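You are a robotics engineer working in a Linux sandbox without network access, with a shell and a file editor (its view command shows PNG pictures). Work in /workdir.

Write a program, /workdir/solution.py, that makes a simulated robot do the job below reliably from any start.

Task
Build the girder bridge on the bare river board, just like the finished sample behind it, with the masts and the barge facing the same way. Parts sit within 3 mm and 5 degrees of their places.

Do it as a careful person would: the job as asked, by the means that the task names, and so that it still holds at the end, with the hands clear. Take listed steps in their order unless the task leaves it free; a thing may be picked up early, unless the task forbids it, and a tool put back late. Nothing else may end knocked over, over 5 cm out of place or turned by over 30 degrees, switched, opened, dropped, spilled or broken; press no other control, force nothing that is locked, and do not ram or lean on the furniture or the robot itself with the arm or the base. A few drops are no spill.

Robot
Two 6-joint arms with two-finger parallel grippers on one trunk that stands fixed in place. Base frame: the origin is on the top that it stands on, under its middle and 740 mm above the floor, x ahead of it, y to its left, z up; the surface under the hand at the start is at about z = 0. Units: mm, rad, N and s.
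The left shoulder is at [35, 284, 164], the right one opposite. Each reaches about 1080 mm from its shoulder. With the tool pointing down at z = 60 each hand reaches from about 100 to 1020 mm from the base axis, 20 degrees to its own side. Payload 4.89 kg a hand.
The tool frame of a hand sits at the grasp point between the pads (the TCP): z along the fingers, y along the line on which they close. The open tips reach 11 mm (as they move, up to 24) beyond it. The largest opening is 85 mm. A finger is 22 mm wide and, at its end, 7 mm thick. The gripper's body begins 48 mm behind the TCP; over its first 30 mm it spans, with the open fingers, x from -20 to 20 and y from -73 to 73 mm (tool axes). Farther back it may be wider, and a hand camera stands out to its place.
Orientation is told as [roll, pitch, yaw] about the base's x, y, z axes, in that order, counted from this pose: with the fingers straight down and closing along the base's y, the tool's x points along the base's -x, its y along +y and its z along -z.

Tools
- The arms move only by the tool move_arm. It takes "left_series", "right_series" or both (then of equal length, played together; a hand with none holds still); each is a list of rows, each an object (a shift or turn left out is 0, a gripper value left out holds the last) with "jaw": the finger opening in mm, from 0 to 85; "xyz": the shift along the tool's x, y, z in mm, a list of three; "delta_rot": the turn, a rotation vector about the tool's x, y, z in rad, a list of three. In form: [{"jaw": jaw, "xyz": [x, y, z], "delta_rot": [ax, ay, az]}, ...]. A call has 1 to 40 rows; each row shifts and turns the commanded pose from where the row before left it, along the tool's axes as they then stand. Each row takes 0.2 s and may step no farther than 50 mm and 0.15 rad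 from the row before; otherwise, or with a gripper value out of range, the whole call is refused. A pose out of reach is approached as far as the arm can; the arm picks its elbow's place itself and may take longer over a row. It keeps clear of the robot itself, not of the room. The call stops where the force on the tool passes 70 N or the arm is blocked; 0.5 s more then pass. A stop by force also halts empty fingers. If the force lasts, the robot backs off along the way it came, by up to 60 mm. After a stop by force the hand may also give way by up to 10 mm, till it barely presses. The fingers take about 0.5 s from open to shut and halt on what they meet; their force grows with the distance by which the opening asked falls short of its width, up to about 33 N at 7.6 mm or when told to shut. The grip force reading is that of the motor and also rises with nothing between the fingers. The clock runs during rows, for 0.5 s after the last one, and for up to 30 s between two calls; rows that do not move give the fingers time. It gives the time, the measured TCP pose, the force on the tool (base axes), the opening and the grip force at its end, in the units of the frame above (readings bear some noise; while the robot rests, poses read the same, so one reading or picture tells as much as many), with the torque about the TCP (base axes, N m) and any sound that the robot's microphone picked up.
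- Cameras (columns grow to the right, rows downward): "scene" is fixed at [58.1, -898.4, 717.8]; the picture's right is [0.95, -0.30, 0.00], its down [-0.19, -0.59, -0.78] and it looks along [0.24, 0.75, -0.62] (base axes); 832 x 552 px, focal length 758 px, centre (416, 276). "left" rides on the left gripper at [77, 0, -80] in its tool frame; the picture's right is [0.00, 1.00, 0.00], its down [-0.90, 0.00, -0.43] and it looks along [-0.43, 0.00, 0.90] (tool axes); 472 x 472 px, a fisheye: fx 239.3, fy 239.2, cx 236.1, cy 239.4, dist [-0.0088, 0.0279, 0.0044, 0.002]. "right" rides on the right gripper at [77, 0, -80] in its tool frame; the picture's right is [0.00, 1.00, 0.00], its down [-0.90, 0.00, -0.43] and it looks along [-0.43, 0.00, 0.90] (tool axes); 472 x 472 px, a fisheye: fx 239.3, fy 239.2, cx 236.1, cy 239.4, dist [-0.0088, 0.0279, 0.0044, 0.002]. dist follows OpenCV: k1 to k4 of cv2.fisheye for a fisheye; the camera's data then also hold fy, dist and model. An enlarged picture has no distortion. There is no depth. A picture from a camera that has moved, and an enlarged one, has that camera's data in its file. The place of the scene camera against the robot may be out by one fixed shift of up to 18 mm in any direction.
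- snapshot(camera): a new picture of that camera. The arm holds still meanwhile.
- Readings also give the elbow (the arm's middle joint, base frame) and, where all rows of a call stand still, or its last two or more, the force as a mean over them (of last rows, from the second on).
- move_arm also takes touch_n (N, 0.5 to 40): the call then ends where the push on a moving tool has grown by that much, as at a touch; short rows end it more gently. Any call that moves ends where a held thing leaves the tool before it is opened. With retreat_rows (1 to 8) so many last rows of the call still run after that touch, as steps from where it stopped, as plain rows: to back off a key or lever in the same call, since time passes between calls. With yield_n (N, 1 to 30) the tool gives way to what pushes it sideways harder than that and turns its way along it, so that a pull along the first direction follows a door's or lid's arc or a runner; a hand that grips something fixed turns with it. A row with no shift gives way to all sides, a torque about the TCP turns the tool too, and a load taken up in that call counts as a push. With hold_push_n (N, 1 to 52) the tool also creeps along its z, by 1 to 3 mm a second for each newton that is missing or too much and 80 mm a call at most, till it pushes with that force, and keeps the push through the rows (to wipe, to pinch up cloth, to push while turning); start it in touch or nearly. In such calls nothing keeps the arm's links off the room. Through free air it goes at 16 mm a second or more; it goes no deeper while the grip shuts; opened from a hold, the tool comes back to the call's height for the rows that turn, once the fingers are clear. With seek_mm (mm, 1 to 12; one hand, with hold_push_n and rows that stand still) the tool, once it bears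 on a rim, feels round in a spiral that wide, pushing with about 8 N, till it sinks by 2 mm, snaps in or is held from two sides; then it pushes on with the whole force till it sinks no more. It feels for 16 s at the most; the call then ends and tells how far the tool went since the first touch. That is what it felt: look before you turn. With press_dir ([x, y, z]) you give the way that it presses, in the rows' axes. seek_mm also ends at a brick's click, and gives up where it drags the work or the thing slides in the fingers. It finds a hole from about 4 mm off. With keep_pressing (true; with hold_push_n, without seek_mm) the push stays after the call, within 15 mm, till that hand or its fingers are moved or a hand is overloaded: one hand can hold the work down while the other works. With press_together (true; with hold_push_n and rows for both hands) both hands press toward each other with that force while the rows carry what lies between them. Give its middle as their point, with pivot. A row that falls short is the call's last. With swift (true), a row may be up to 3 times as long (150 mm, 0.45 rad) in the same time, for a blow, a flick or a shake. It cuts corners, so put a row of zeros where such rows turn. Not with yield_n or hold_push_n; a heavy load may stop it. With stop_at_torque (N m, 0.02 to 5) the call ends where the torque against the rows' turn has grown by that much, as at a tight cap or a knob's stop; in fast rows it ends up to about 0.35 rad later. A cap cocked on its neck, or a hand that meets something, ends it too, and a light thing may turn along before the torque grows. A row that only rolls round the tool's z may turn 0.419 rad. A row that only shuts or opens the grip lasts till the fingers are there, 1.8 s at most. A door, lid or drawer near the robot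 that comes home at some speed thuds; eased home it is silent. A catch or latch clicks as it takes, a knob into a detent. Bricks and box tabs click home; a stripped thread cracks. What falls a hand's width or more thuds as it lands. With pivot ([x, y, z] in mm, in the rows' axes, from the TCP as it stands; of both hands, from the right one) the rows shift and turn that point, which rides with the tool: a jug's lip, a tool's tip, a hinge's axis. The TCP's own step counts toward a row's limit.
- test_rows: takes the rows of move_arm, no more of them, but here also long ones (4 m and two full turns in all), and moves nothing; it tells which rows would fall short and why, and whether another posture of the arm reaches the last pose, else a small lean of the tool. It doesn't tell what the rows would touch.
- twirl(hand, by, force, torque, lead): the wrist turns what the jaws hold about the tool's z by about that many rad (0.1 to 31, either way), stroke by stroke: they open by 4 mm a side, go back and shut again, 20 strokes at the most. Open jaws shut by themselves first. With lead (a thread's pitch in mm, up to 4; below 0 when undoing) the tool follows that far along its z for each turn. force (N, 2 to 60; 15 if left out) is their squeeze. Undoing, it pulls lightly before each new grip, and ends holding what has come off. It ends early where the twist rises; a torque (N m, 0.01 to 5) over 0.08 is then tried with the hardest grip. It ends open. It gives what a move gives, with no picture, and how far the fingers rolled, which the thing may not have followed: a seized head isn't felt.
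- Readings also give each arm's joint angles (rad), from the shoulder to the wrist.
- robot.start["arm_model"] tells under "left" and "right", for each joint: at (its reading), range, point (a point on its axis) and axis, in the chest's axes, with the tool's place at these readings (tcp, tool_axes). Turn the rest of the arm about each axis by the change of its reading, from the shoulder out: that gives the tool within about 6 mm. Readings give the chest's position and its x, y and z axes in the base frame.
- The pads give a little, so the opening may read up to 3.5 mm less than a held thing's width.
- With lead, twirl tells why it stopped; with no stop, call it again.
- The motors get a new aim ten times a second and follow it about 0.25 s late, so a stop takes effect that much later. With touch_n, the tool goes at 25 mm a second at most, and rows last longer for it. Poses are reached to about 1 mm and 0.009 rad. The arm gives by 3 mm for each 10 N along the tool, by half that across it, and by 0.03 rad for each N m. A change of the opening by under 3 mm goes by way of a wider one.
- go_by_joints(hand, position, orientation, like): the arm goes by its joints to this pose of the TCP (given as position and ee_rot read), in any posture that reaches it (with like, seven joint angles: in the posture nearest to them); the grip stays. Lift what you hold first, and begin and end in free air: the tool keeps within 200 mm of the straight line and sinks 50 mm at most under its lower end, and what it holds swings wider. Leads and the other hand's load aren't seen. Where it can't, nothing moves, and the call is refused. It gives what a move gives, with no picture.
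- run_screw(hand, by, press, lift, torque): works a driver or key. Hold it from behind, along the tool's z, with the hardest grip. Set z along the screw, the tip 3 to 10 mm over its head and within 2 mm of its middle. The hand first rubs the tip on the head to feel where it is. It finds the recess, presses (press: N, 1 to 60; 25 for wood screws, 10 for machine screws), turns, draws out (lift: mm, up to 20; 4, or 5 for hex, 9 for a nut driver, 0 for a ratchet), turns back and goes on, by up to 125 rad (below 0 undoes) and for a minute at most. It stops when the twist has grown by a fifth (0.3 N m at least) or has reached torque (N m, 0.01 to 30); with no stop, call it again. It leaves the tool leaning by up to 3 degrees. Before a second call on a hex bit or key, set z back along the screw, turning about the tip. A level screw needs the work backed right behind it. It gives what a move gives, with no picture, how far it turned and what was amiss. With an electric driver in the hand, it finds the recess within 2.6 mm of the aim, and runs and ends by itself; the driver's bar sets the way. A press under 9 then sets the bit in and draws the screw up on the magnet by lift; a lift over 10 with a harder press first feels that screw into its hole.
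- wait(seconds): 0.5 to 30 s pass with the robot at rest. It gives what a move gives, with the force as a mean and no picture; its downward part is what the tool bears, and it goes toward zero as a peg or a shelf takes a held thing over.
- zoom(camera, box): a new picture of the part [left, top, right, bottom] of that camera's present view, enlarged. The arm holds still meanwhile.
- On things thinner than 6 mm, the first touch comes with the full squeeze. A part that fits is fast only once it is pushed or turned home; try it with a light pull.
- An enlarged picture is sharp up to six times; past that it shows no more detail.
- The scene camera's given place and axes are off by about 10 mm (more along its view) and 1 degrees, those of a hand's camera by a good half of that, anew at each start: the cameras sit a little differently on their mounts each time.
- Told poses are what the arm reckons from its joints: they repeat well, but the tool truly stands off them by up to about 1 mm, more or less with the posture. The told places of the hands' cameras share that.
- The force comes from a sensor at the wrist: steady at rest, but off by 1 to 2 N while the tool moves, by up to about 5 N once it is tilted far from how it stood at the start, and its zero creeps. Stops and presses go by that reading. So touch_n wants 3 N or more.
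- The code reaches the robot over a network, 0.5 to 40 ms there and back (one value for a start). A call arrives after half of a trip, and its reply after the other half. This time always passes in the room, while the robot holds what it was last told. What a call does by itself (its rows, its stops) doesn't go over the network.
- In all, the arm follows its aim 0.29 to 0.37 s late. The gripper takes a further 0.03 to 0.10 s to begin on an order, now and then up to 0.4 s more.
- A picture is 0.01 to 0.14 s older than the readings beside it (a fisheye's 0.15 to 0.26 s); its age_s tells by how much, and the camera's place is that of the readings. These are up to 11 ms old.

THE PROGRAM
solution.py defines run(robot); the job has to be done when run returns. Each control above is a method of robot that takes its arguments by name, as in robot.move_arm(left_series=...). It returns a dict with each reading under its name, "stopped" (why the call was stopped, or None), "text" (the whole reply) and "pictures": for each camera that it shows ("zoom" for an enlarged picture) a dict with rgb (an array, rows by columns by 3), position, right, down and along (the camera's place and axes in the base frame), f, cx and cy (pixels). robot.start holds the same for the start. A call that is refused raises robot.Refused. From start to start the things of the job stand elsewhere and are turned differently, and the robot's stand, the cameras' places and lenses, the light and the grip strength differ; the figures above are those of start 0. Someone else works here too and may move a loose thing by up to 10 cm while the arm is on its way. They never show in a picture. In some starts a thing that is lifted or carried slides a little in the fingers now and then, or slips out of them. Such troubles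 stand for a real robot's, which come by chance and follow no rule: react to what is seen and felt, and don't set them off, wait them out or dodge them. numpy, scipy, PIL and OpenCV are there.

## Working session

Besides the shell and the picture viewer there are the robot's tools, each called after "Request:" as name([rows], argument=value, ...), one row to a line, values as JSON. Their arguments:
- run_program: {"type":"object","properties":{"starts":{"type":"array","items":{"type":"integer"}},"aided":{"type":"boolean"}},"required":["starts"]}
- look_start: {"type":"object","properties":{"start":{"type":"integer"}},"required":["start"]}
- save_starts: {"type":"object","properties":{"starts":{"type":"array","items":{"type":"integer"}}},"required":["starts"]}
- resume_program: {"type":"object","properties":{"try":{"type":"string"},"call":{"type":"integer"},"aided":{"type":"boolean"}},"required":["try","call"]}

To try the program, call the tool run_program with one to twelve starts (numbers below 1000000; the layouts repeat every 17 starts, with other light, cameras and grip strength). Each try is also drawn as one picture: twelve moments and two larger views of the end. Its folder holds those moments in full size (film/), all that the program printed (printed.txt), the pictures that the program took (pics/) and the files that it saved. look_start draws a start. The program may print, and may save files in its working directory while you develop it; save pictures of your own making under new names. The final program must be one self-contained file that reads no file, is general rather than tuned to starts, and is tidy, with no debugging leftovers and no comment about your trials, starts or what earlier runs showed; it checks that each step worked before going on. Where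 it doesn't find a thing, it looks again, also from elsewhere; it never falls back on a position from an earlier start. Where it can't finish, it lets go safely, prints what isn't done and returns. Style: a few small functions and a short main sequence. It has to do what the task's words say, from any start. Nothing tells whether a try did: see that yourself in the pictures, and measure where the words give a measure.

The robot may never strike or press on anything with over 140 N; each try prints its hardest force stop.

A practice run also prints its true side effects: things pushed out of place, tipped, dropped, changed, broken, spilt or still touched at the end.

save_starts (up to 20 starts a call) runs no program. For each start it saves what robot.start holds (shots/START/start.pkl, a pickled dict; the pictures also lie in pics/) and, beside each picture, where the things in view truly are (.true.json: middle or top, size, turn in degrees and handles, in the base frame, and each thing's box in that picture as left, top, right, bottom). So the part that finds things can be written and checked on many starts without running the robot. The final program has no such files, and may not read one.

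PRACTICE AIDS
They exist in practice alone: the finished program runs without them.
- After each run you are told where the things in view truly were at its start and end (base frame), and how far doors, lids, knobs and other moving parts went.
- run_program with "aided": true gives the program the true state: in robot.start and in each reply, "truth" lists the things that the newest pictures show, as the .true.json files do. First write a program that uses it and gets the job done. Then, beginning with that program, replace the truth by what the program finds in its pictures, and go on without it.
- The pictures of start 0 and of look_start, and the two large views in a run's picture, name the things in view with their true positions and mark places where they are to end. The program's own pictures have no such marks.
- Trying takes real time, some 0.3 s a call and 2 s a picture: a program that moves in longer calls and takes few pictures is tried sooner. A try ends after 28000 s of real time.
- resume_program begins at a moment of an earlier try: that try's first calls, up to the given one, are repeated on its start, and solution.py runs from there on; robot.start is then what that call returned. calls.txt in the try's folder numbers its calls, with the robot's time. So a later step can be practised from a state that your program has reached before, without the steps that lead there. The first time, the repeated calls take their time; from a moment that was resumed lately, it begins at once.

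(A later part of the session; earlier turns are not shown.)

```bash
cd /workdir; for r in 78 84; do echo == $r; grep -nE "TROUBLE|locate|pick|found|aside|meeting|slide|lost|stock girder|>> test" runs/021_start$r/log.txt | cut -c1-230; done
```

```text
== 78
10:[c161 v47 411s]   stock girder (330.3,-185.5,0.2,85.9)
11:[c161 v47 435s]   stock girder (193.8,373.2,-0.0,-120.3)
12:[c161 v47 461s]   stock girder (396.1,385.8,-0.0,76.6)
13:[c161 v47 476s]   stock girder (244.8,-245.3,-0.5,-126.5)
24:[c172 v50 574s] pick pier right (189.4,90.1,0.0,92.2) cost 0 lean 0.0
25:[c178 v52 584s]   found (189.3,90.5,0.7,92.2) 0.87
50:[c209 v59 643s] pick abutment right (485.5,-202.0,0.0,-73.4) cost 0 lean 0.0
51:[c215 v61 652s]   found (485.7,-201.3,1.2,-73.6) 0.89
74:[c248 v68 730s] pick abutment right (167.3,160.7,0.0,-130.0) cost 0 lean 0.0
75:[c254 v70 742s]   found (167.0,161.2,1.1,-129.9) 0.88
100:[c285 v77 816s] pick barge right (508.4,4.9,0.0,-98.5) cost 3 lean 0.0
101:[c291 v79 828s]   found (508.2,5.6,0.7,-98.4) 0.86
126:[c332 v87 916s] pick deck left (546.6,407.8,0.0,23.6) cost 0 lean 0.0
127:[c338 v89 925s]   found (546.5,407.5,0.5,23.6) 0.96
135:[c349 v90 943s] TROUBLE the left arm stopped: stopped in row 9 (left hand): the held thing left the tool; the commanded pose is now the measured one
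150:[c399 v104 1059s]   locate deck (549.9,334.8,32.7,-150.5 up [ 0.01  0.03 -1.  ]) 0.29 -0 (559.4,358.5,0.1,29.7) 0.99 1069 (559.4,358.5,0.1,29.7) 0.99 1069 (559.4,358.5,0.1,-150.3) 0.99 1069 (559.4,358.5,0.1,29.7) 0.99 1069
156:[c414 v108 1092s] pick deck left (559.4,358.5,0.0,-150.3) cost 0 lean 0.0
157:[c420 v110 1102s]   found (559.1,358.7,0.5,-150.2) 0.97
165:[c430 v111 1121s] TROUBLE the left arm stopped: stopped in row 16 (left hand): the held thing left the tool; the commanded pose is now the measured one
179:[c480 v125 1237s]   locate deck (555.4,266.0,114.4,39.8 up [ 0.02 -0.02 -1.  ]) 0.21 -0 (557.9,287.8,-0.2,64.7) 0.98 1025 (557.9,287.8,-0.2,-115.3) 0.98 1025 (557.9,287.8,-0.2,64.7) 0.98 1025 (557.9,287.8,-0.2,-115.3) 0.98 102
183:[c492 v128 1268s] pick deck left (441.3,-70.4,0.0,84.2) cost 2 lean 0.0
184:[c498 v130 1277s]   found (441.6,-70.8,0.4,84.2) 0.96
210:[c528 v137 1351s] pick deck left (557.9,287.8,0.0,64.7) cost 15.5 lean 0.3
211:[c534 v139 1360s]   found (558.1,288.0,0.3,64.7) 0.99
236:[c567 v147 1453s] pick girder left (244.8,-245.3,0.0,-126.5) cost 0 lean 0.0
237:[c573 v149 1464s]   found (244.8,-245.4,0.2,-126.6) 0.86
259:[c603 v156 1552s] pick girder left (330.3,-185.5,0.0,85.9) cost 0 lean 0.0
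260:[c609 v158 1561s]   found (330.4,-185.8,0.3,85.7) 0.86
282:[c642 v165 1660s] pick girder left (396.1,385.8,0.0,76.6) cost 1 lean 0.0
283:[c648 v167 1670s]   found (396.2,386.0,0.7,76.5) 0.9
304:[c670 v171 1744s]   >> test left hand would fall short: row 16, 17, 18 (row 16: the arm would meet the robot's body; short by 13.0 mm and 0.175 rad; no clear posture reaches the last pose from here; it does with the tool turne
305:[c671 v171 1744s]   >> test left hand would fall short: row 16, 18 (row 16: the arm would meet the robot's body; short by 6.0 mm and 0.087 rad; no clear posture reaches the last pose from here; it does with the tool turned by 
306:[c672 v171 1745s]   >> test left hand would fall short: row 15, 16, 17, 18 (row 15: the arm would meet the robot's body; short by 7.0 mm and 0.087 rad; no clear posture reaches the last pose from here; it does with the tool tu
307:[c673 v171 1745s]   >> test left hand would fall short: row 16, 17, 18 (row 16: the arm would meet the robot's body; short by 13.0 mm and 0.175 rad; no clear posture reaches the last pose from here; it does with the tool turne
308:[c674 v171 1746s]   >> test left hand would fall short: row 16, 17, 18, 19 (row 16: the arm would meet the robot's body; short by 7.0 mm and 0.105 rad; no clear posture reaches the last pose from here; it does with the tool tu
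309:[c675 v171 1746s]   >> test left hand would fall short: row 17, 18, 19 (row 17: the arm would meet the robot's body; short by 12.0 mm and 0.192 rad; no clear posture reaches the last pose from here; it does with the tool turne
310:[c676 v171 1747s]   >> test left hand would fall short: row 17, 18, 19 (row 17: the arm would meet the robot's body; short by 13.0 mm and 0.192 rad; no clear posture reaches the last pose from here; it does with the tool turne
311:[c677 v171 1747s]   >> test left hand would fall short: row 17, 18, 19 (row 17: the arm would meet the robot's body; short by 8.0 mm and 0.122 rad; no clear posture reaches the last pose from here; it does with the tool turned
312:[c678 v171 1748s]   >> test left hand would fall short: row 17, 18, 19 (row 17: the arm would meet the robot's body; short by 8.0 mm and 0.105 rad; no clear posture reaches the last pose from here; it does with the tool turned
313:[c679 v171 1748s]   >> test left hand would fall short: row 19 (row 19: the arm would meet the robot's body; short by 7.0 mm and 0.0 rad; no clear posture reaches the last pose from here; it does with the tool turned by [-0.22
314:[c680 v171 1749s]   >> test left hand would fall short: row 9, 10 (row 9: the arm would meet the robot's body; short by 3.0 mm and 0.052 rad; another posture of the arm reaches the last pose)
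315:[c681 v171 1749s] pick girder left (193.8,373.2,0.0,-120.3) cost 5.69 lean 1.05
316:[c682 v171 1750s]   >> test left hand would fall short: row 10 (row 10: the arm would meet the robot's body; short by 7.0 mm and 0.087 rad; no clear posture reaches the last pose from here; it does with the tool turned by [-0.
317:[c683 v171 1750s]   >> test left hand would fall short: row 10 (row 10: the arm would meet the robot's body; short by 7.0 mm and 0.087 rad; no clear posture reaches the last pose from here; it does with the tool turned by [-0.
318:[c687 v172 1758s]   >> test left hand would fall short: row 2, 3, 4, 5 (row 2: the arm would meet the robot's body; short by 23.0 mm and 0.0 rad; no clear posture reaches the last pose from here)
319:[c688 v172 1758s]   >> test left hand would fall short: row 2, 3, 4 (row 2: the arm would meet the robot's body; short by 28.0 mm and 0.0 rad; no clear posture reaches the last pose from here)
320:[c689 v172 1759s]   >> test left hand would fall short: row 2, 3, 4, 5 (row 2: the arm would meet the robot's body; short by 22.0 mm and 0.0 rad; no clear posture reaches the last pose from here; it does with the tool turned b
321:[c690 v172 1759s]   >> test left hand would fall short: row 2, 3, 4 (row 2: the arm would meet the robot's body; short by 27.0 mm and 0.0 rad; no clear posture reaches the last pose from here; it does with the tool turned by [
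322:[c691 v172 1760s]   >> test left hand would fall short: row 2, 3, 4, 5 (row 2: the arm would meet the robot's body; short by 21.0 mm and 0.0 rad; no clear posture reaches the last pose from here; it does with the tool turned b
323:[c692 v172 1760s]   >> test left hand would fall short: row 2, 3, 4 (row 2: the arm would meet the robot's body; short by 26.0 mm and 0.0 rad; no clear posture reaches the last pose from here; it does with the tool turned by [
324:[c692 v172 1761s]   found (194.1,373.2,-0.0,59.6) 0.94
325:[c692 v172 1761s] TROUBLE the girder faces another way than it seemed to
337:[c724 v180 1855s]   >> test left hand would fall short: row 19 (row 19: the arm would meet the robot's body; short by 47.0 mm and 0.0 rad; no clear posture reaches the last pose from here)
338:[c725 v180 1855s]   >> test left hand would fall short: row 19 (row 19: the arm would meet the robot's body; short by 46.0 mm and 0.0 rad; no clear posture reaches the last pose from here)
339:[c726 v180 1855s]   >> test left hand would fall short: row 15 (row 15: the arm would meet the robot's body; short by 72.0 mm and 0.035 rad; no clear posture reaches the last pose from here)
340:[c727 v180 1856s]   >> test left hand would fall short: row 15 (row 15: the arm would meet the robot's body; short by 31.0 mm and 0.035 rad; no clear posture reaches the last pose from here)
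341:[c728 v180 1857s]   >> test left hand would fall short: row 14 (row 14: the arm would meet the robot's body; short by 79.0 mm and 0.035 rad; no clear posture reaches the last pose from here)
342:[c729 v180 1857s]   >> test left hand would fall short: row 14 (row 14: the arm would meet the robot's body; short by 30.0 mm and 0.035 rad; no clear posture reaches the last pose from here)
343:[c730 v180 1858s]   >> test left hand would fall short: row 17 (row 17: the arm would meet the robot's body; short by 28.0 mm and 0.0 rad; no clear posture reaches the last pose from here)
344:[c731 v180 1858s]   >> test left hand would fall short: row 17 (row 17: the arm would meet the robot's body; short by 28.0 mm and 0.0 rad; no clear posture reaches the last pose from here)
345:[c732 v180 1859s]   >> test left hand would fall short: row 10 (row 10: the arm would meet the robot's body; short by 125.0 mm and 0.0 rad; no clear posture reaches the last pose from here; it does with the tool turned by [-0.
346:[c733 v180 1859s]   >> test left hand would fall short: row 10 (row 10: the arm would meet the robot's body; short by 43.0 mm and 0.0 rad; no clear posture reaches the last pose from here; it does with the tool turned by [-0.0
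347:[c734 v180 1860s]   >> test left hand would fall short: row 12 (row 12: the arm would meet the robot's body; short by 147.0 mm and 0.0 rad; no clear posture reaches the last pose from here)
348:[c735 v180 1860s]   >> test left hand would fall short: row 12 (row 12: the arm would meet the robot's body; short by 39.0 mm and 0.0 rad; no clear posture reaches the last pose from here)
349:[c736 v180 1861s]   >> test left hand would fall short: row 12 (row 12: the arm would meet the robot's body; short by 99.0 mm and 0.0 rad; another posture of the arm reaches the last pose)
350:[c737 v180 1861s] pick girder left (194.1,373.2,0.0,59.6) cost 8.19 lean 1.05
351:[c738 v180 1862s]   >> test left hand would fall short: row 12 (row 12: the arm would meet the robot's body; short by 9.0 mm and 0.122 rad; no clear posture reaches the last pose from here; it does with the tool turned by [0.0
352:[c739 v180 1862s]   >> test left hand would fall short: row 12 (row 12: the arm would meet the robot's body; short by 9.0 mm and 0.122 rad; no clear posture reaches the last pose from here; it does with the tool turned by [0.0
353:[c744 v181 1878s]   >> test left hand would fall short: row 2, 3, 4, 5 (row 2: the arm would meet the robot's body; short by 22.0 mm and 0.0 rad; no clear posture reaches the last pose from here; it does with the tool turned b
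354:[c745 v181 1878s]   >> test left hand would fall short: row 2, 3, 4 (row 2: the arm would meet the robot's body; short by 28.0 mm and 0.0 rad; no clear posture reaches the last pose from here; it does with the tool turned by [
355:[c746 v181 1879s]   >> test left hand would fall short: row 2, 3, 4, 5 (row 2: the arm would meet the robot's body; short by 22.0 mm and 0.0 rad; another posture of the arm reaches the last pose)
356:[c747 v181 1879s]   >> test left hand would fall short: row 2, 3, 4 (row 2: the arm would meet the robot's body; short by 28.0 mm and 0.0 rad; another posture of the arm reaches the last pose)
357:[c748 v181 1879s]   >> test left hand would fall short: row 2, 3, 4, 5 (row 2: the arm would meet the robot's body; short by 20.0 mm and 0.0 rad; no clear posture reaches the last pose from here; it does with the tool turned b
358:[c749 v181 1880s]   >> test left hand would fall short: row 2, 3, 4 (row 2: the arm would meet the robot's body; short by 27.0 mm and 0.0 rad; no clear posture reaches the last pose from here; it does with the tool turned by [
359:[c749 v181 1880s]   found (194.3,373.1,0.1,-120.3) 0.9
360:[c749 v181 1880s] TROUBLE the girder faces another way than it seemed to
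372:[c781 v189 1960s]   >> test left hand would fall short: row 12 (row 12: the arm would meet the robot's body; short by 108.0 mm and 0.0 rad; no clear posture reaches the last pose from here; it does with the tool turned by [-0.
373:[c782 v189 1960s]   >> test left hand would fall short: row 12 (row 12: the arm would meet the robot's body; short by 3.0 mm and 0.0 rad; no clear posture reaches the last pose from here; it does with the tool turned by [-0.22
374:[c783 v189 1961s]   >> test left hand would fall short: row 12 (row 12: the arm would meet the robot's body; short by 131.0 mm and 0.0 rad; no clear posture reaches the last pose from here; it does with the tool turned by [-0.
375:[c784 v189 1962s]   >> test left hand would fall short: row 12 (row 12: the arm would meet the robot's body; short by 24.0 mm and 0.0 rad; no clear posture reaches the last pose from here; it does with the tool turned by [-0.2
376:[c785 v189 1968s]   >> test left hand would fall short: row 15 (row 15: the arm would meet the robot's body; short by 88.0 mm and 0.07 rad; no clear posture reaches the last pose from here; it does with the tool turned by [0.2
377:[c786 v189 1968s]   >> test left hand would fall short: row 15 (row 15: the arm would meet the robot's body; short by 30.0 mm and 0.105 rad; no clear posture reaches the last pose from here; it does with the tool turned by [0.
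378:[c787 v189 1968s]   >> test left hand would fall short: row 14, 15 (row 14: the arm would meet the robot's body; short by 78.0 mm and 0.0 rad; no clear posture reaches the last pose from here; it does with the tool turned by [
379:[c788 v189 1969s]   >> test left hand would fall short: row 14, 15 (row 14: the arm would meet the robot's body; short by 32.0 mm and 0.017 rad; no clear posture reaches the last pose from here; it does with the tool turned by
380:[c790 v189 1970s] pick girder left (194.3,373.1,0.0,-120.3) cost 29.65 lean 0.7
381:[c791 v189 1970s]   >> test left hand would fall short: row 16 (row 16: the arm would meet the robot's body; short by 69.0 mm and 0.0 rad; another posture of the arm reaches the last pose)
382:[c797 v191 1982s]   found (194.2,372.8,-0.2,-120.3) 0.85
385:[c800 v192 1987s]   slide [ 17.68 -17.67   0.  ] False (190.5,350.2,87.4,-0.0 up [ 0.64  0.   -0.76])
386:[c802 v192 1995s]   lost girder (211.9,355.2,-0.3,-120.4)
390:[c814 v195 2029s]   locate girder (209.8,358.5,-1.1,59.2) 0.38 -0 (190.7,370.8,-0.3,-120.4) 0.89 184 (190.7,370.8,-0.3,-120.4) 0.89 184 (190.7,370.8,-0.3,-120.4) 0.89 183 (190.7,370.8,-0.3,-120.4) 0.89 184
392:[c815 v195 2039s]   >> test left hand would fall short: row 14 (row 14: the arm would meet the robot's body; short by 93.0 mm and 0.0 rad; no clear posture reaches the last pose from here)
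393:[c816 v195 2039s]   >> test left hand would fall short: row 14 (row 14: the arm would meet the robot's body; short by 67.0 mm and 0.0 rad; no clear posture reaches the last pose from here)
394:[c818 v195 2045s] pick girder left (190.7,370.8,0.0,-120.4) cost 29.65 lean 0.7
395:[c824 v197 2055s]   found (190.9,370.2,0.2,-120.4) 0.92
398:[c827 v198 2060s]   slide [23.1  -9.56  0.  ] False (183.6,341.4,88.0,-60.0 up [ 0.64  0.   -0.77])
399:[c829 v198 2065s]   lost girder (214.1,360.7,0.3,-120.5)
403:[c841 v201 2105s]   locate girder (210.0,364.8,0.9,-120.4) 0.43 -0 (191.2,373.0,-0.0,-120.4) 0.90 186 (191.2,373.0,-0.0,-120.4) 0.90 186 (191.2,373.0,-0.0,-120.4) 0.90 186 (194.3,378.0,-0.1,-120.5) 0.66 60
405:[c843 v201 2126s] pick girder left (191.2,373.0,0.0,-120.4) cost 29.65 lean 0.7
406:[c849 v203 2138s]   found (191.4,372.4,0.4,-120.3) 0.88
409:[c852 v204 2143s]   slide [ 13.4  -32.33   0.  ] False (184.3,343.6,88.0,120.1 up [-0.64  0.   -0.76])
410:[c854 v204 2150s]   lost girder (204.9,340.1,0.2,-120.4)
414:[c866 v207 2200s]   locate girder (201.9,343.3,0.5,59.2) 0.42 -0 (187.3,361.8,5.0,64.1 up [ 0.   -1.   -0.02]) 0.90 272 (187.3,361.8,5.0,64.1 up [ 0.   -1.   -0.02]) 0.90 272 (175.5,342.0,5.1,54.4 up [-0.   -1.   -0.03]) 0.61 
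416:[c870 v207 2227s]   >> test right hand would fall short: row 15, 16 (row 15: joint 3 at its end (1 is at the shoulder); short by 24.0 mm and 0.035 rad; another posture of the arm reaches the last pose)
417:[c871 v207 2228s] pick girder right (187.3,361.8,5.0,64.1 up [ 0.   -1.   -0.02]) cost 3.59 lean 0.02
418:[c880 v209 2252s]   found (186.6,362.0,5.7,60.5 up [ 0.   -1.   -0.02]) 0.84
422:[c888 v210 2266s]   meeting (488.9,-39.4,140.8,30.7 up [-0.04 -0.71  0.71]) 2
429:[c915 v212 2374s]   aside (490.0,59.0,0.0,30.0)
440:[c942 v218 2432s] pick girder left (489.7,58.8,0.4,30.0) cost 0 lean 0.0
441:[c948 v220 2444s]   found (489.9,58.9,0.3,30.0) 0.88
462:[c981 v227 2536s] pick brace left (477.3,-342.2,0.0,151.6) cost 0 lean 0.0
463:[c982 v227 2536s]   >> test left hand would fall short: row 10, 11 (row 10: joint 3 at its end (1 is at the shoulder); short by 10.0 mm and 0.035 rad; another posture of the arm reaches the last pose)
464:[c988 v229 2545s]   found (476.5,-342.3,0.4,151.5) 0.92
490:[c1022 v237 2627s] pick brace left (314.1,506.0,0.0,87.3) cost 0 lean 0.0
491:[c1028 v239 2637s]   found (313.9,505.9,0.1,87.3) 0.92
516:[c1062 v246 2732s] pick mast left (449.3,159.7,0.0,-57.4) cost 0 lean 0.0
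517:[c1068 v248 2741s]   found (449.6,159.4,0.4,-57.3) 0.89
538:[c1102 v255 2822s] pick mast left (429.4,212.5,0.0,69.9) cost 0 lean 0.0
539:[c1108 v257 2832s]   found (429.6,212.3,0.5,70.0) 0.92
== 84
10:[c164 v48 449s]   stock girder (319.9,331.8,1.0,-95.3)
11:[c164 v48 490s]   stock girder (388.2,333.6,1.1,82.1)
12:[c164 v48 527s]   stock girder (355.7,-359.1,0.4,-99.5)
13:[c164 v48 546s]   stock girder (185.1,-321.2,-0.4,97.0)
22:[c175 v51 650s] pick pier right (176.0,160.8,0.0,122.9) cost 0 lean 0.0
23:[c181 v53 660s]   found (176.2,161.8,0.4,122.9) 0.79
47:[c216 v61 726s] pick abutment right (498.8,-448.7,0.0,-126.3) cost 0 lean 0.0
48:[c222 v63 735s]   found (498.6,-447.5,0.9,-126.6) 0.86
72:[c252 v70 810s] pick abutment right (214.6,347.8,0.0,-35.7) cost 0 lean 0.0
73:[c259 v72 823s]   found (214.7,348.7,1.0,-35.7) 0.79
97:[c291 v79 902s] pick barge right (542.3,-18.9,0.0,-63.7) cost 0 lean 0.0
98:[c297 v81 914s]   found (542.9,-18.1,0.9,-63.7) 0.84
121:[c330 v88 971s] pick deck right (456.1,-61.9,0.0,96.9) cost 0 lean 0.0
122:[c336 v90 981s]   found (457.1,-61.6,1.3,96.8) 0.93
147:[c368 v97 1041s] pick deck right (554.8,292.0,0.0,28.0) cost 0 lean 0.0
148:[c369 v97 1042s]   >> test right hand would fall short: row 9, 10, 11 (row 9: joint 3 at its end (1 is at the shoulder); short by 25.0 mm and 0.105 rad; another posture of the arm reaches the last pose)
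149:[c375 v99 1053s]   found (555.6,293.3,0.3,28.1) 0.94
151:[c378 v100 1058s]   lost deck (555.6,293.3,0.3,28.1)
152:[c378 v100 1058s] TROUBLE the deck is no longer there
153:[c385 v100 1066s]   >> test right hand would fall short: row 1 (row 1: joint 3 at its end (1 is at the shoulder); short by 12.0 mm and 0.0 rad; another posture of the arm reaches the last pose)
169:[c436 v114 1190s]   locate deck (555.0,292.2,15.2,-154.3 up [-0.06 -0.   -1.  ]) 0.22 -0 (624.1,278.9,0.2,22.1) 0.98 1053 (624.1,278.9,0.2,22.1) 0.98 1053 (624.1,278.9,0.2,22.1) 0.98 1053 (624.1,278.9,0.2,-157.9) 0.98 1053
175:[c450 v118 1219s] pick deck left (624.1,278.9,0.0,22.1) cost 0 lean 0.0
176:[c456 v120 1230s]   found (624.3,279.0,0.3,22.1) 0.98
177:[c456 v120 1230s] TROUBLE the left hand does not get to the deck
191:[c502 v132 1317s] pick deck left (624.3,279.0,0.3,22.1) cost 0 lean 0.0
192:[c508 v134 1329s]   found (623.7,278.9,1.0,22.1) 0.95
218:[c546 v142 1414s] pick girder left (355.7,-359.1,0.0,-99.5) cost 0 lean 0.0
219:[c547 v142 1415s]   >> test left hand would fall short: row 6, 7, 8, 9, 10, 11, 12, 13, 14, 15, 16, 17, 18 (row 6: joint 3 at its end (1 is at the shoulder); short by 8.0 mm and 0.105 rad; another posture of the arm reaches th
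220:[c553 v144 1425s]   found (355.0,-358.1,0.4,-99.8) 0.83
227:[c565 v145 1453s] TROUBLE the left arm stopped: stopped in row 25 (left hand): the held thing left the tool; the commanded pose is now the measured one
241:[c613 v159 1584s]   locate girder (408.3,-120.4,39.0,87.0 up [-0.02 -0.06  1.  ]) 0.24 -0 (413.6,-164.6,0.1,-94.5) 0.79 281 (413.6,-164.6,0.1,-94.5) 0.79 281 (413.6,-164.6,0.1,-94.5) 0.79 281 (413.6,-164.6,0.0,-94.5) 0.79 278
245:[c624 v162 1615s] pick girder left (413.6,-164.6,0.0,-94.5) cost 0 lean 0.0
246:[c630 v164 1625s]   found (413.8,-164.1,0.7,-94.5) 0.85
270:[c664 v172 1703s] pick girder left (319.9,331.8,0.0,-95.3) cost 0 lean 0.0
271:[c670 v174 1716s]   found (319.7,332.4,0.1,-95.4) 0.91
295:[c707 v181 1813s] pick girder left (388.2,333.6,0.0,82.1) cost 0 lean 0.0
296:[c713 v183 1824s]   found (388.6,334.2,0.4,82.3) 0.87
318:[c747 v191 1935s] pick girder left (185.1,-321.2,0.0,97.0) cost 2 lean 0.0
319:[c753 v193 1947s]   found (184.6,-320.5,-0.4,-83.1) 0.85
320:[c753 v193 1947s] TROUBLE the girder faces another way than it seemed to
334:[c797 v205 2042s] pick girder left (184.6,-320.5,0.0,-83.1) cost 1 lean 0.0
335:[c803 v207 2050s]   found (184.5,-320.0,0.5,-83.2) 0.86
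357:[c841 v214 2163s] pick brace left (462.2,-233.8,0.0,93.3) cost 0 lean 0.0
358:[c847 v216 2172s]   found (461.6,-233.4,0.4,93.0) 0.93
384:[c880 v224 2256s] pick brace left (540.2,448.0,0.0,38.2) cost 0 lean 0.0
385:[c886 v226 2267s]   found (540.3,448.3,0.4,38.2) 0.9
393:[c897 v227 2293s] TROUBLE the left arm stopped: stopped in row 21 (left hand): the held thing left the tool; the commanded pose is now the measured one
409:[c946 v241 2425s]   locate brace (454.6,260.6,17.8,-105.7 up [ 0.03 -0.08 -1.  ]) 0.30 -0 (474.6,320.7,-0.1,68.9) 0.93 350 (474.6,320.7,-0.1,-111.1) 0.93 350 (474.6,320.7,-0.1,68.9) 0.93 350 (474.6,320.7,-0.1,-111.1) 0.93 350
414:[c961 v245 2459s] pick brace left (474.6,320.7,0.0,-111.1) cost 0 lean 0.0
415:[c967 v247 2468s]   found (474.6,320.5,0.5,-111.2) 0.96
440:[c1003 v255 2552s] pick mast left (533.9,109.5,0.0,-128.3) cost 0 lean 0.0
441:[c1009 v257 2563s]   found (534.2,110.2,0.7,-128.8) 0.84
463:[c1045 v264 2651s] pick mast left (454.0,148.6,0.0,66.7) cost 0 lean 0.0
464:[c1051 v266 2661s]   found (454.0,149.3,0.5,66.9) 0.87
```

```bash
cd /workdir; ls runs/021_start69 | head -20; sed -n '316,330p' runs/021_start69/calls.txt | cut -c1-300; echo; sed -n '324,336p' runs/021_start80/calls.txt | cut -c1-300; cat /tmp/v.py; grep -h -A3 "down" runs/021_start*/log.txt | grep -B1 -A1 "remeasure barge" | cut -c1-150
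```

```text
calls.txt
checkpoints.pkl
film
film.png
log.txt
pics
printed.txt
solution.py
views.pkl
316 529.3 s zoom
317 531.7 s move_arm
318 531.8 s zoom
319 534.2 s move_arm
320 535.7 s move_arm
321 537.2 s move_arm
322 541.1 s move_arm
323 542.6 s move_arm
324 544.4 s move_arm
325 544.5 s test_rows
326 547.0 s move_arm
327 547.0 s zoom
328 548.1 s wait
329 549.1 s wait
330 550.7 s move_arm

324 554.4 s zoom
325 556.7 s move_arm
326 556.7 s zoom
327 559.0 s move_arm
328 562.9 s move_arm
329 564.3 s move_arm
330 566.0 s move_arm
331 566.1 s test_rows
332 568.6 s move_arm
333 568.6 s zoom
334 569.6 s wait
335 570.6 s wait
336 572.1 s move_arm
import sys
exec(open('/workdir/dev/env.py').read())
run=sys.argv[1];V,hands=load(run)
ims=[]
for i in map(int,sys.argv[2:]):
    v=V[i];kn=[(BYNAME[n].shape,T) for n,T in v.log['known']]
    im=draw(v,kn,k=1);im=cv2.resize(im,(600,int(600*im.shape[0]/im.shape[1])));cv2.putText(im,f'{i} {v.who}',(5,20),0,.6,(0,0,255),2);ims.append(im)
H=max(i.shape[0] for i in ims);ims=[cv2.copyMakeBorder(i,0,H-i.shape[0],0,0,0) for i in ims]
while len(ims)%3: ims.append(ims[0]*0)
cv2.imwrite('/tmp/v.png',np.vstack([np.hstack(ims[i:i+3]) for i in range(0,len(ims),3)]))
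[c309 v83 906s]   down [-0.12  0.25 -0.26 -0.2  -0.17  0.2 ] [0.2 0.2 1.1] True
[c314 v84 912s]   remeasure barge (231.0,11.3,12.8,90.3) 0.86
[c314 v84 912s]   placed [-0.2   0.14  0.1  -0.   -0.01  0.29]
--
[c322 v85 964s]   down [ 0.31 -0.26 -0.09 -0.18 -0.03 -0.1 ] [0.  1.2 1. ] True
[c327 v86 973s]   remeasure barge (278.0,61.8,13.0,88.7) 0.31
[c327 v86 973s]   placed [-0.  0.  0. -0.  0. -0.]
--
[c428 v106 1233s]   down [-0.81 -0.24  0.89 -0.08 -0.28 -0.07] [-0.6 -1.2  0.6] True
[c436 v108 1243s]   remeasure barge (530.8,-42.1,0.9,120.0) 0.84
[c436 v108 1243s] checkpoint
--
[c468 v116 1315s]   down [-0.56 -0.5   0.29 -0.02 -0.02 -0.28] [-0.6 -0.7  1.7] True
[c473 v117 1322s]   remeasure barge (287.2,60.7,12.8,88.8) 0.88
[c473 v117 1322s]   placed [-0.07 -0.02  0.19 -0.01 -0.01 -0.15]
--
[c311 v84 897s]   down [-0.09  0.43  0.32  0.2  -0.05  0.3 ] [0.9 1.4 1. ] True
[c316 v85 902s]   remeasure barge (281.0,60.7,12.0,90.3) 0.9
[c316 v85 902s]   placed [-0.09  0.41 -0.01 -0.01 -0.    0.4 ]
--
[c318 v84 911s]   down [ 0.3   0.04  0.41  0.01 -0.18 -0.01] [0.5 0.8 1.2] True
[c323 v85 917s]   remeasure barge (280.7,-40.0,12.6,90.1) 0.88
[c323 v85 917s]   placed [-0.6  -0.1  -0.01 -0.01 -0.    0.02]
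--
[c328 v87 922s]   down [-0.19 -0.33  1.09  0.01  0.24  0.15] [0.7 1.4 1.5] True
[c333 v88 928s]   remeasure barge (280.8,62.4,12.1,90.4) 0.85
[c333 v88 928s]   placed [ 0.21  0.54  0.15  0.   -0.    0.1 ]
--
[c367 v95 1034s]   down [ 0.09  0.03 -0.2   0.24 -0.15 -0.03] [-1.4 -0.5  1.4] True
[c372 v96 1042s]   remeasure barge (281.5,-437.8,13.0,90.0) 0.88
[c372 v96 1042s]   placed [ 0.09 -0.37  0.1   0.01 -0.01  0.04]
--
[c309 v80 951s]   down [ 0.01  0.   -0.04  0.13  0.06  0.27] [-0.3 -0.6  1.2] True
[c314 v81 957s]   remeasure barge (181.7,112.7,13.0,90.4) 0.89
[c314 v81 957s]   placed [ 0.18 -0.09  0.2  -0.01 -0.01  0.29]
--
[c307 v82 868s]   down [ 0.48 -0.23  0.43  0.26  0.13 -0.2 ] [ 0.2 -0.4  1.3] True
[c312 v83 875s]   remeasure barge (281.5,162.7,13.1,89.6) 0.9
[c312 v83 875s]   placed [ 0.4  -0.15  0.08  0.01 -0.   -0.38]
--
[c328 v85 1003s]   down [ 0.03  0.04  0.44 -0.06 -0.07  0.17] [-1.1 -0.8  0.8] True
[c333 v86 1010s]   remeasure barge (276.3,61.9,11.6,90.6) 0.89
[c333 v86 1010s]   placed [-0.46  4.97  0.13 -0.   -0.01  0.5 ]
--
[c323 v85 924s]   down [-0.06 -0.1   0.24 -0.04  0.11 -0.01] [ 1.2 -0.6  0.8] True
[c328 v86 930s]   remeasure barge (282.1,62.2,12.7,89.8) 0.87
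[c328 v86 930s]   placed [-0.02 -0.46  0.04  0.   -0.   -0.19]
--
[c314 v84 954s]   down [ 0.67 -0.2   0.18 -0.09 -0.02  0.04] [-0.2  0.2  0.7] True
[c319 v85 960s]   remeasure barge (281.7,62.7,13.1,90.3) 0.82
[c319 v85 960s]   placed [ 0.73 -0.49  0.12 -0.01 -0.01  0.27]
```

```bash
cd /workdir; cat > solution.py <<'EOF'
import numpy as np, cv2
def run(robot):
    ims=[]
    def shot(tag, r):
        print(tag, r['right_position'], r['right_ee_rot'], r['right_force'], r['right_torque'], r['right_width'], r['stopped'])
        p=robot.zoom(camera='right', box=[166,120,306,260])['pictures']['zoom']['rgb']
        im=cv2.resize(p[...,::-1].copy(),(500,500)); cv2.putText(im,tag,(5,20),0,.7,(0,0,255),2); ims.append(im)
    print(robot.start['text'][:600])
    shot('down', robot.start)
    shot('open', robot.move_arm(right_series=[{'jaw':31.0}]*3))
    for i in range(4):
        shot(f'up{i}', robot.move_arm(right_series=[{'xyz':[0,0,-3-2*i]}]+[{'xyz':[0,0,0]}]*2))
    cv2.imwrite('rel.png', np.vstack([np.hstack(ims[:3]),np.hstack(ims[3:])]))
EOF
```

```text
(no output)
```

Request:
resume_program(try="021_start69", call=322)

```text
start 69: the program ran to its end; ended at 548 s after 11 calls; force stops 0; side effects: gb barge is still touched; picture: runs/022_start69/film.png
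truly, at the start (base frame, mm): stone pier middle [456.0, 2.0, 26.0], turned -129.0 degrees; red barge middle [531.0, -135.0, 10.0], turned -111.0 degrees; stone abutment middle [154.0, -194.0, 31.0], turned -154.0 degrees; track deck middle [555.0, -301.0, 9.0], turned -91.0 degrees; green top brace middle [328.0, -338.0, 5.0], turned -157.0 degrees; catenary mast middle [556.0, 95.0, 43.0], turned -85.0 degrees; green side girder middle [225.0, -289.0, 35.0], turned -98.0 degrees; green side girder middle [422.0, -280.0, 35.0], turned 90.0 degrees; stone abutment middle [612.0, 237.0, 31.0], turned -151.0 degrees; track deck middle [450.0, 175.0, 9.0], turned -82.0 degrees; green top brace middle [461.0, 341.0, 5.0], turned 113.0 degrees; catenary mast middle [524.0, 166.0, 43.0], turned -112.0 degrees; green side girder middle [186.0, 291.0, 35.0], turned 77.0 degrees; green side girder middle [318.0, 346.0, 35.0], turned 93.0 degrees; river board middle [329.0, 0.0, 10.0], turned -90.0 degrees; black headlamp middle [456.0, 527.0, 10.0], turned 160.0 degrees
truly, at the end (base frame, mm): stone pier middle [340.0, -1.0, 38.0], turned -91.0 degrees; red barge middle [288.0, 64.0, 46.0], turned 90.0 degrees; stone abutment middle [337.0, -161.0, 43.0], turned -91.0 degrees; track deck middle [555.0, -301.0, 9.0], turned -91.0 degrees; green top brace middle [328.0, -338.0, 5.0], turned -157.0 degrees; catenary mast middle [556.0, 95.0, 43.0], turned -85.0 degrees; green side girder middle [225.0, -289.0, 35.0], turned -98.0 degrees; green side girder middle [422.0, -280.0, 35.0], turned 90.0 degrees; stone abutment middle [342.0, 158.0, 43.0], turned 89.0 degrees; track deck middle [450.0, 175.0, 9.0], turned -82.0 degrees; green top brace middle [461.0, 341.0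, 5.0], turned 113.0 degrees; catenary mast middle [524.0, 166.0, 43.0], turned -112.0 degrees; green side girder middle [186.0, 291.0, 35.0], turned 77.0 degrees; green side girder middle [318.0, 346.0, 35.0], turned 93.0 degrees; river board middle [334.0, -1.0, 10.0], turned -91.0 degrees
time_s: 541.1
left_position: [-454.9, 764.5, 399.0]
left_ee_rot: [-0.003, 0.002, 2.855]
left_force: [-0.1, -0.2, 0.2]
left_torque: [0.04, -0.03, -0.01]
left_width: 85.2
left_gripper_force: 0.0
left_joint angles: [-2.772, 0.284, 0.0, 1.108, 1.391, 1.566, 0.084]
left_elbow: [-48.9, 469.9, 572.1]
right_position: [280.4, 61.3, 39.1]
right_ee_rot: [0.0, 0.004, 1.572]
right_force: [0.0, 1.2, 1.0]
right_torque: [-0.06, -0.03, 0.0]
right_width: 18.0
right_gripper_force: 40.9
right_joint angles: [0.887, 0.34, 0.0, 2.039, 2.375, 1.573, -0.686]
right_elbow: [144.0, -306.2, 564.9]
right joints allow a tur
down [280.4, 61.3, 39.1] [0.0, 0.004, 1.572] [0.0, 1.2, 1.0] [-0.06, -0.03, 0.0] 18.0 stopped in row 17 (right hand): the force on the tool changed by as much as was asked; the commanded pose now lies on the row's line, as far along as the tool got
open [279.9, 61.2, 38.8] [0.003, 0.0, 1.572] [-2.3, 2.7, -0.1] [0.0, -0.04, -0.02] 30.8 None
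up0 [279.6, 61.0, 41.2] [0.003, 0.0, 1.572] [-2.5, 2.5, -1.5] [0.01, 0.05, -0.02] 30.8 None
up1 [279.9, 60.3, 47.5] [0.0, 0.004, 1.573] [0.0, 0.3, -0.5] [-0.03, -0.01, -0.02] 31.2 None
up2 [280.2, 60.4, 53.8] [0.0, 0.004, 1.573] [-0.2, 0.8, -0.4] [-0.09, -0.04, -0.03] 31.2 None
up3 [280.7, 61.0, 63.2] [0.0, 0.002, 1.573] [-0.3, 0.2, -1.2] [-0.02, -0.04, -0.02] 31.2 None
```

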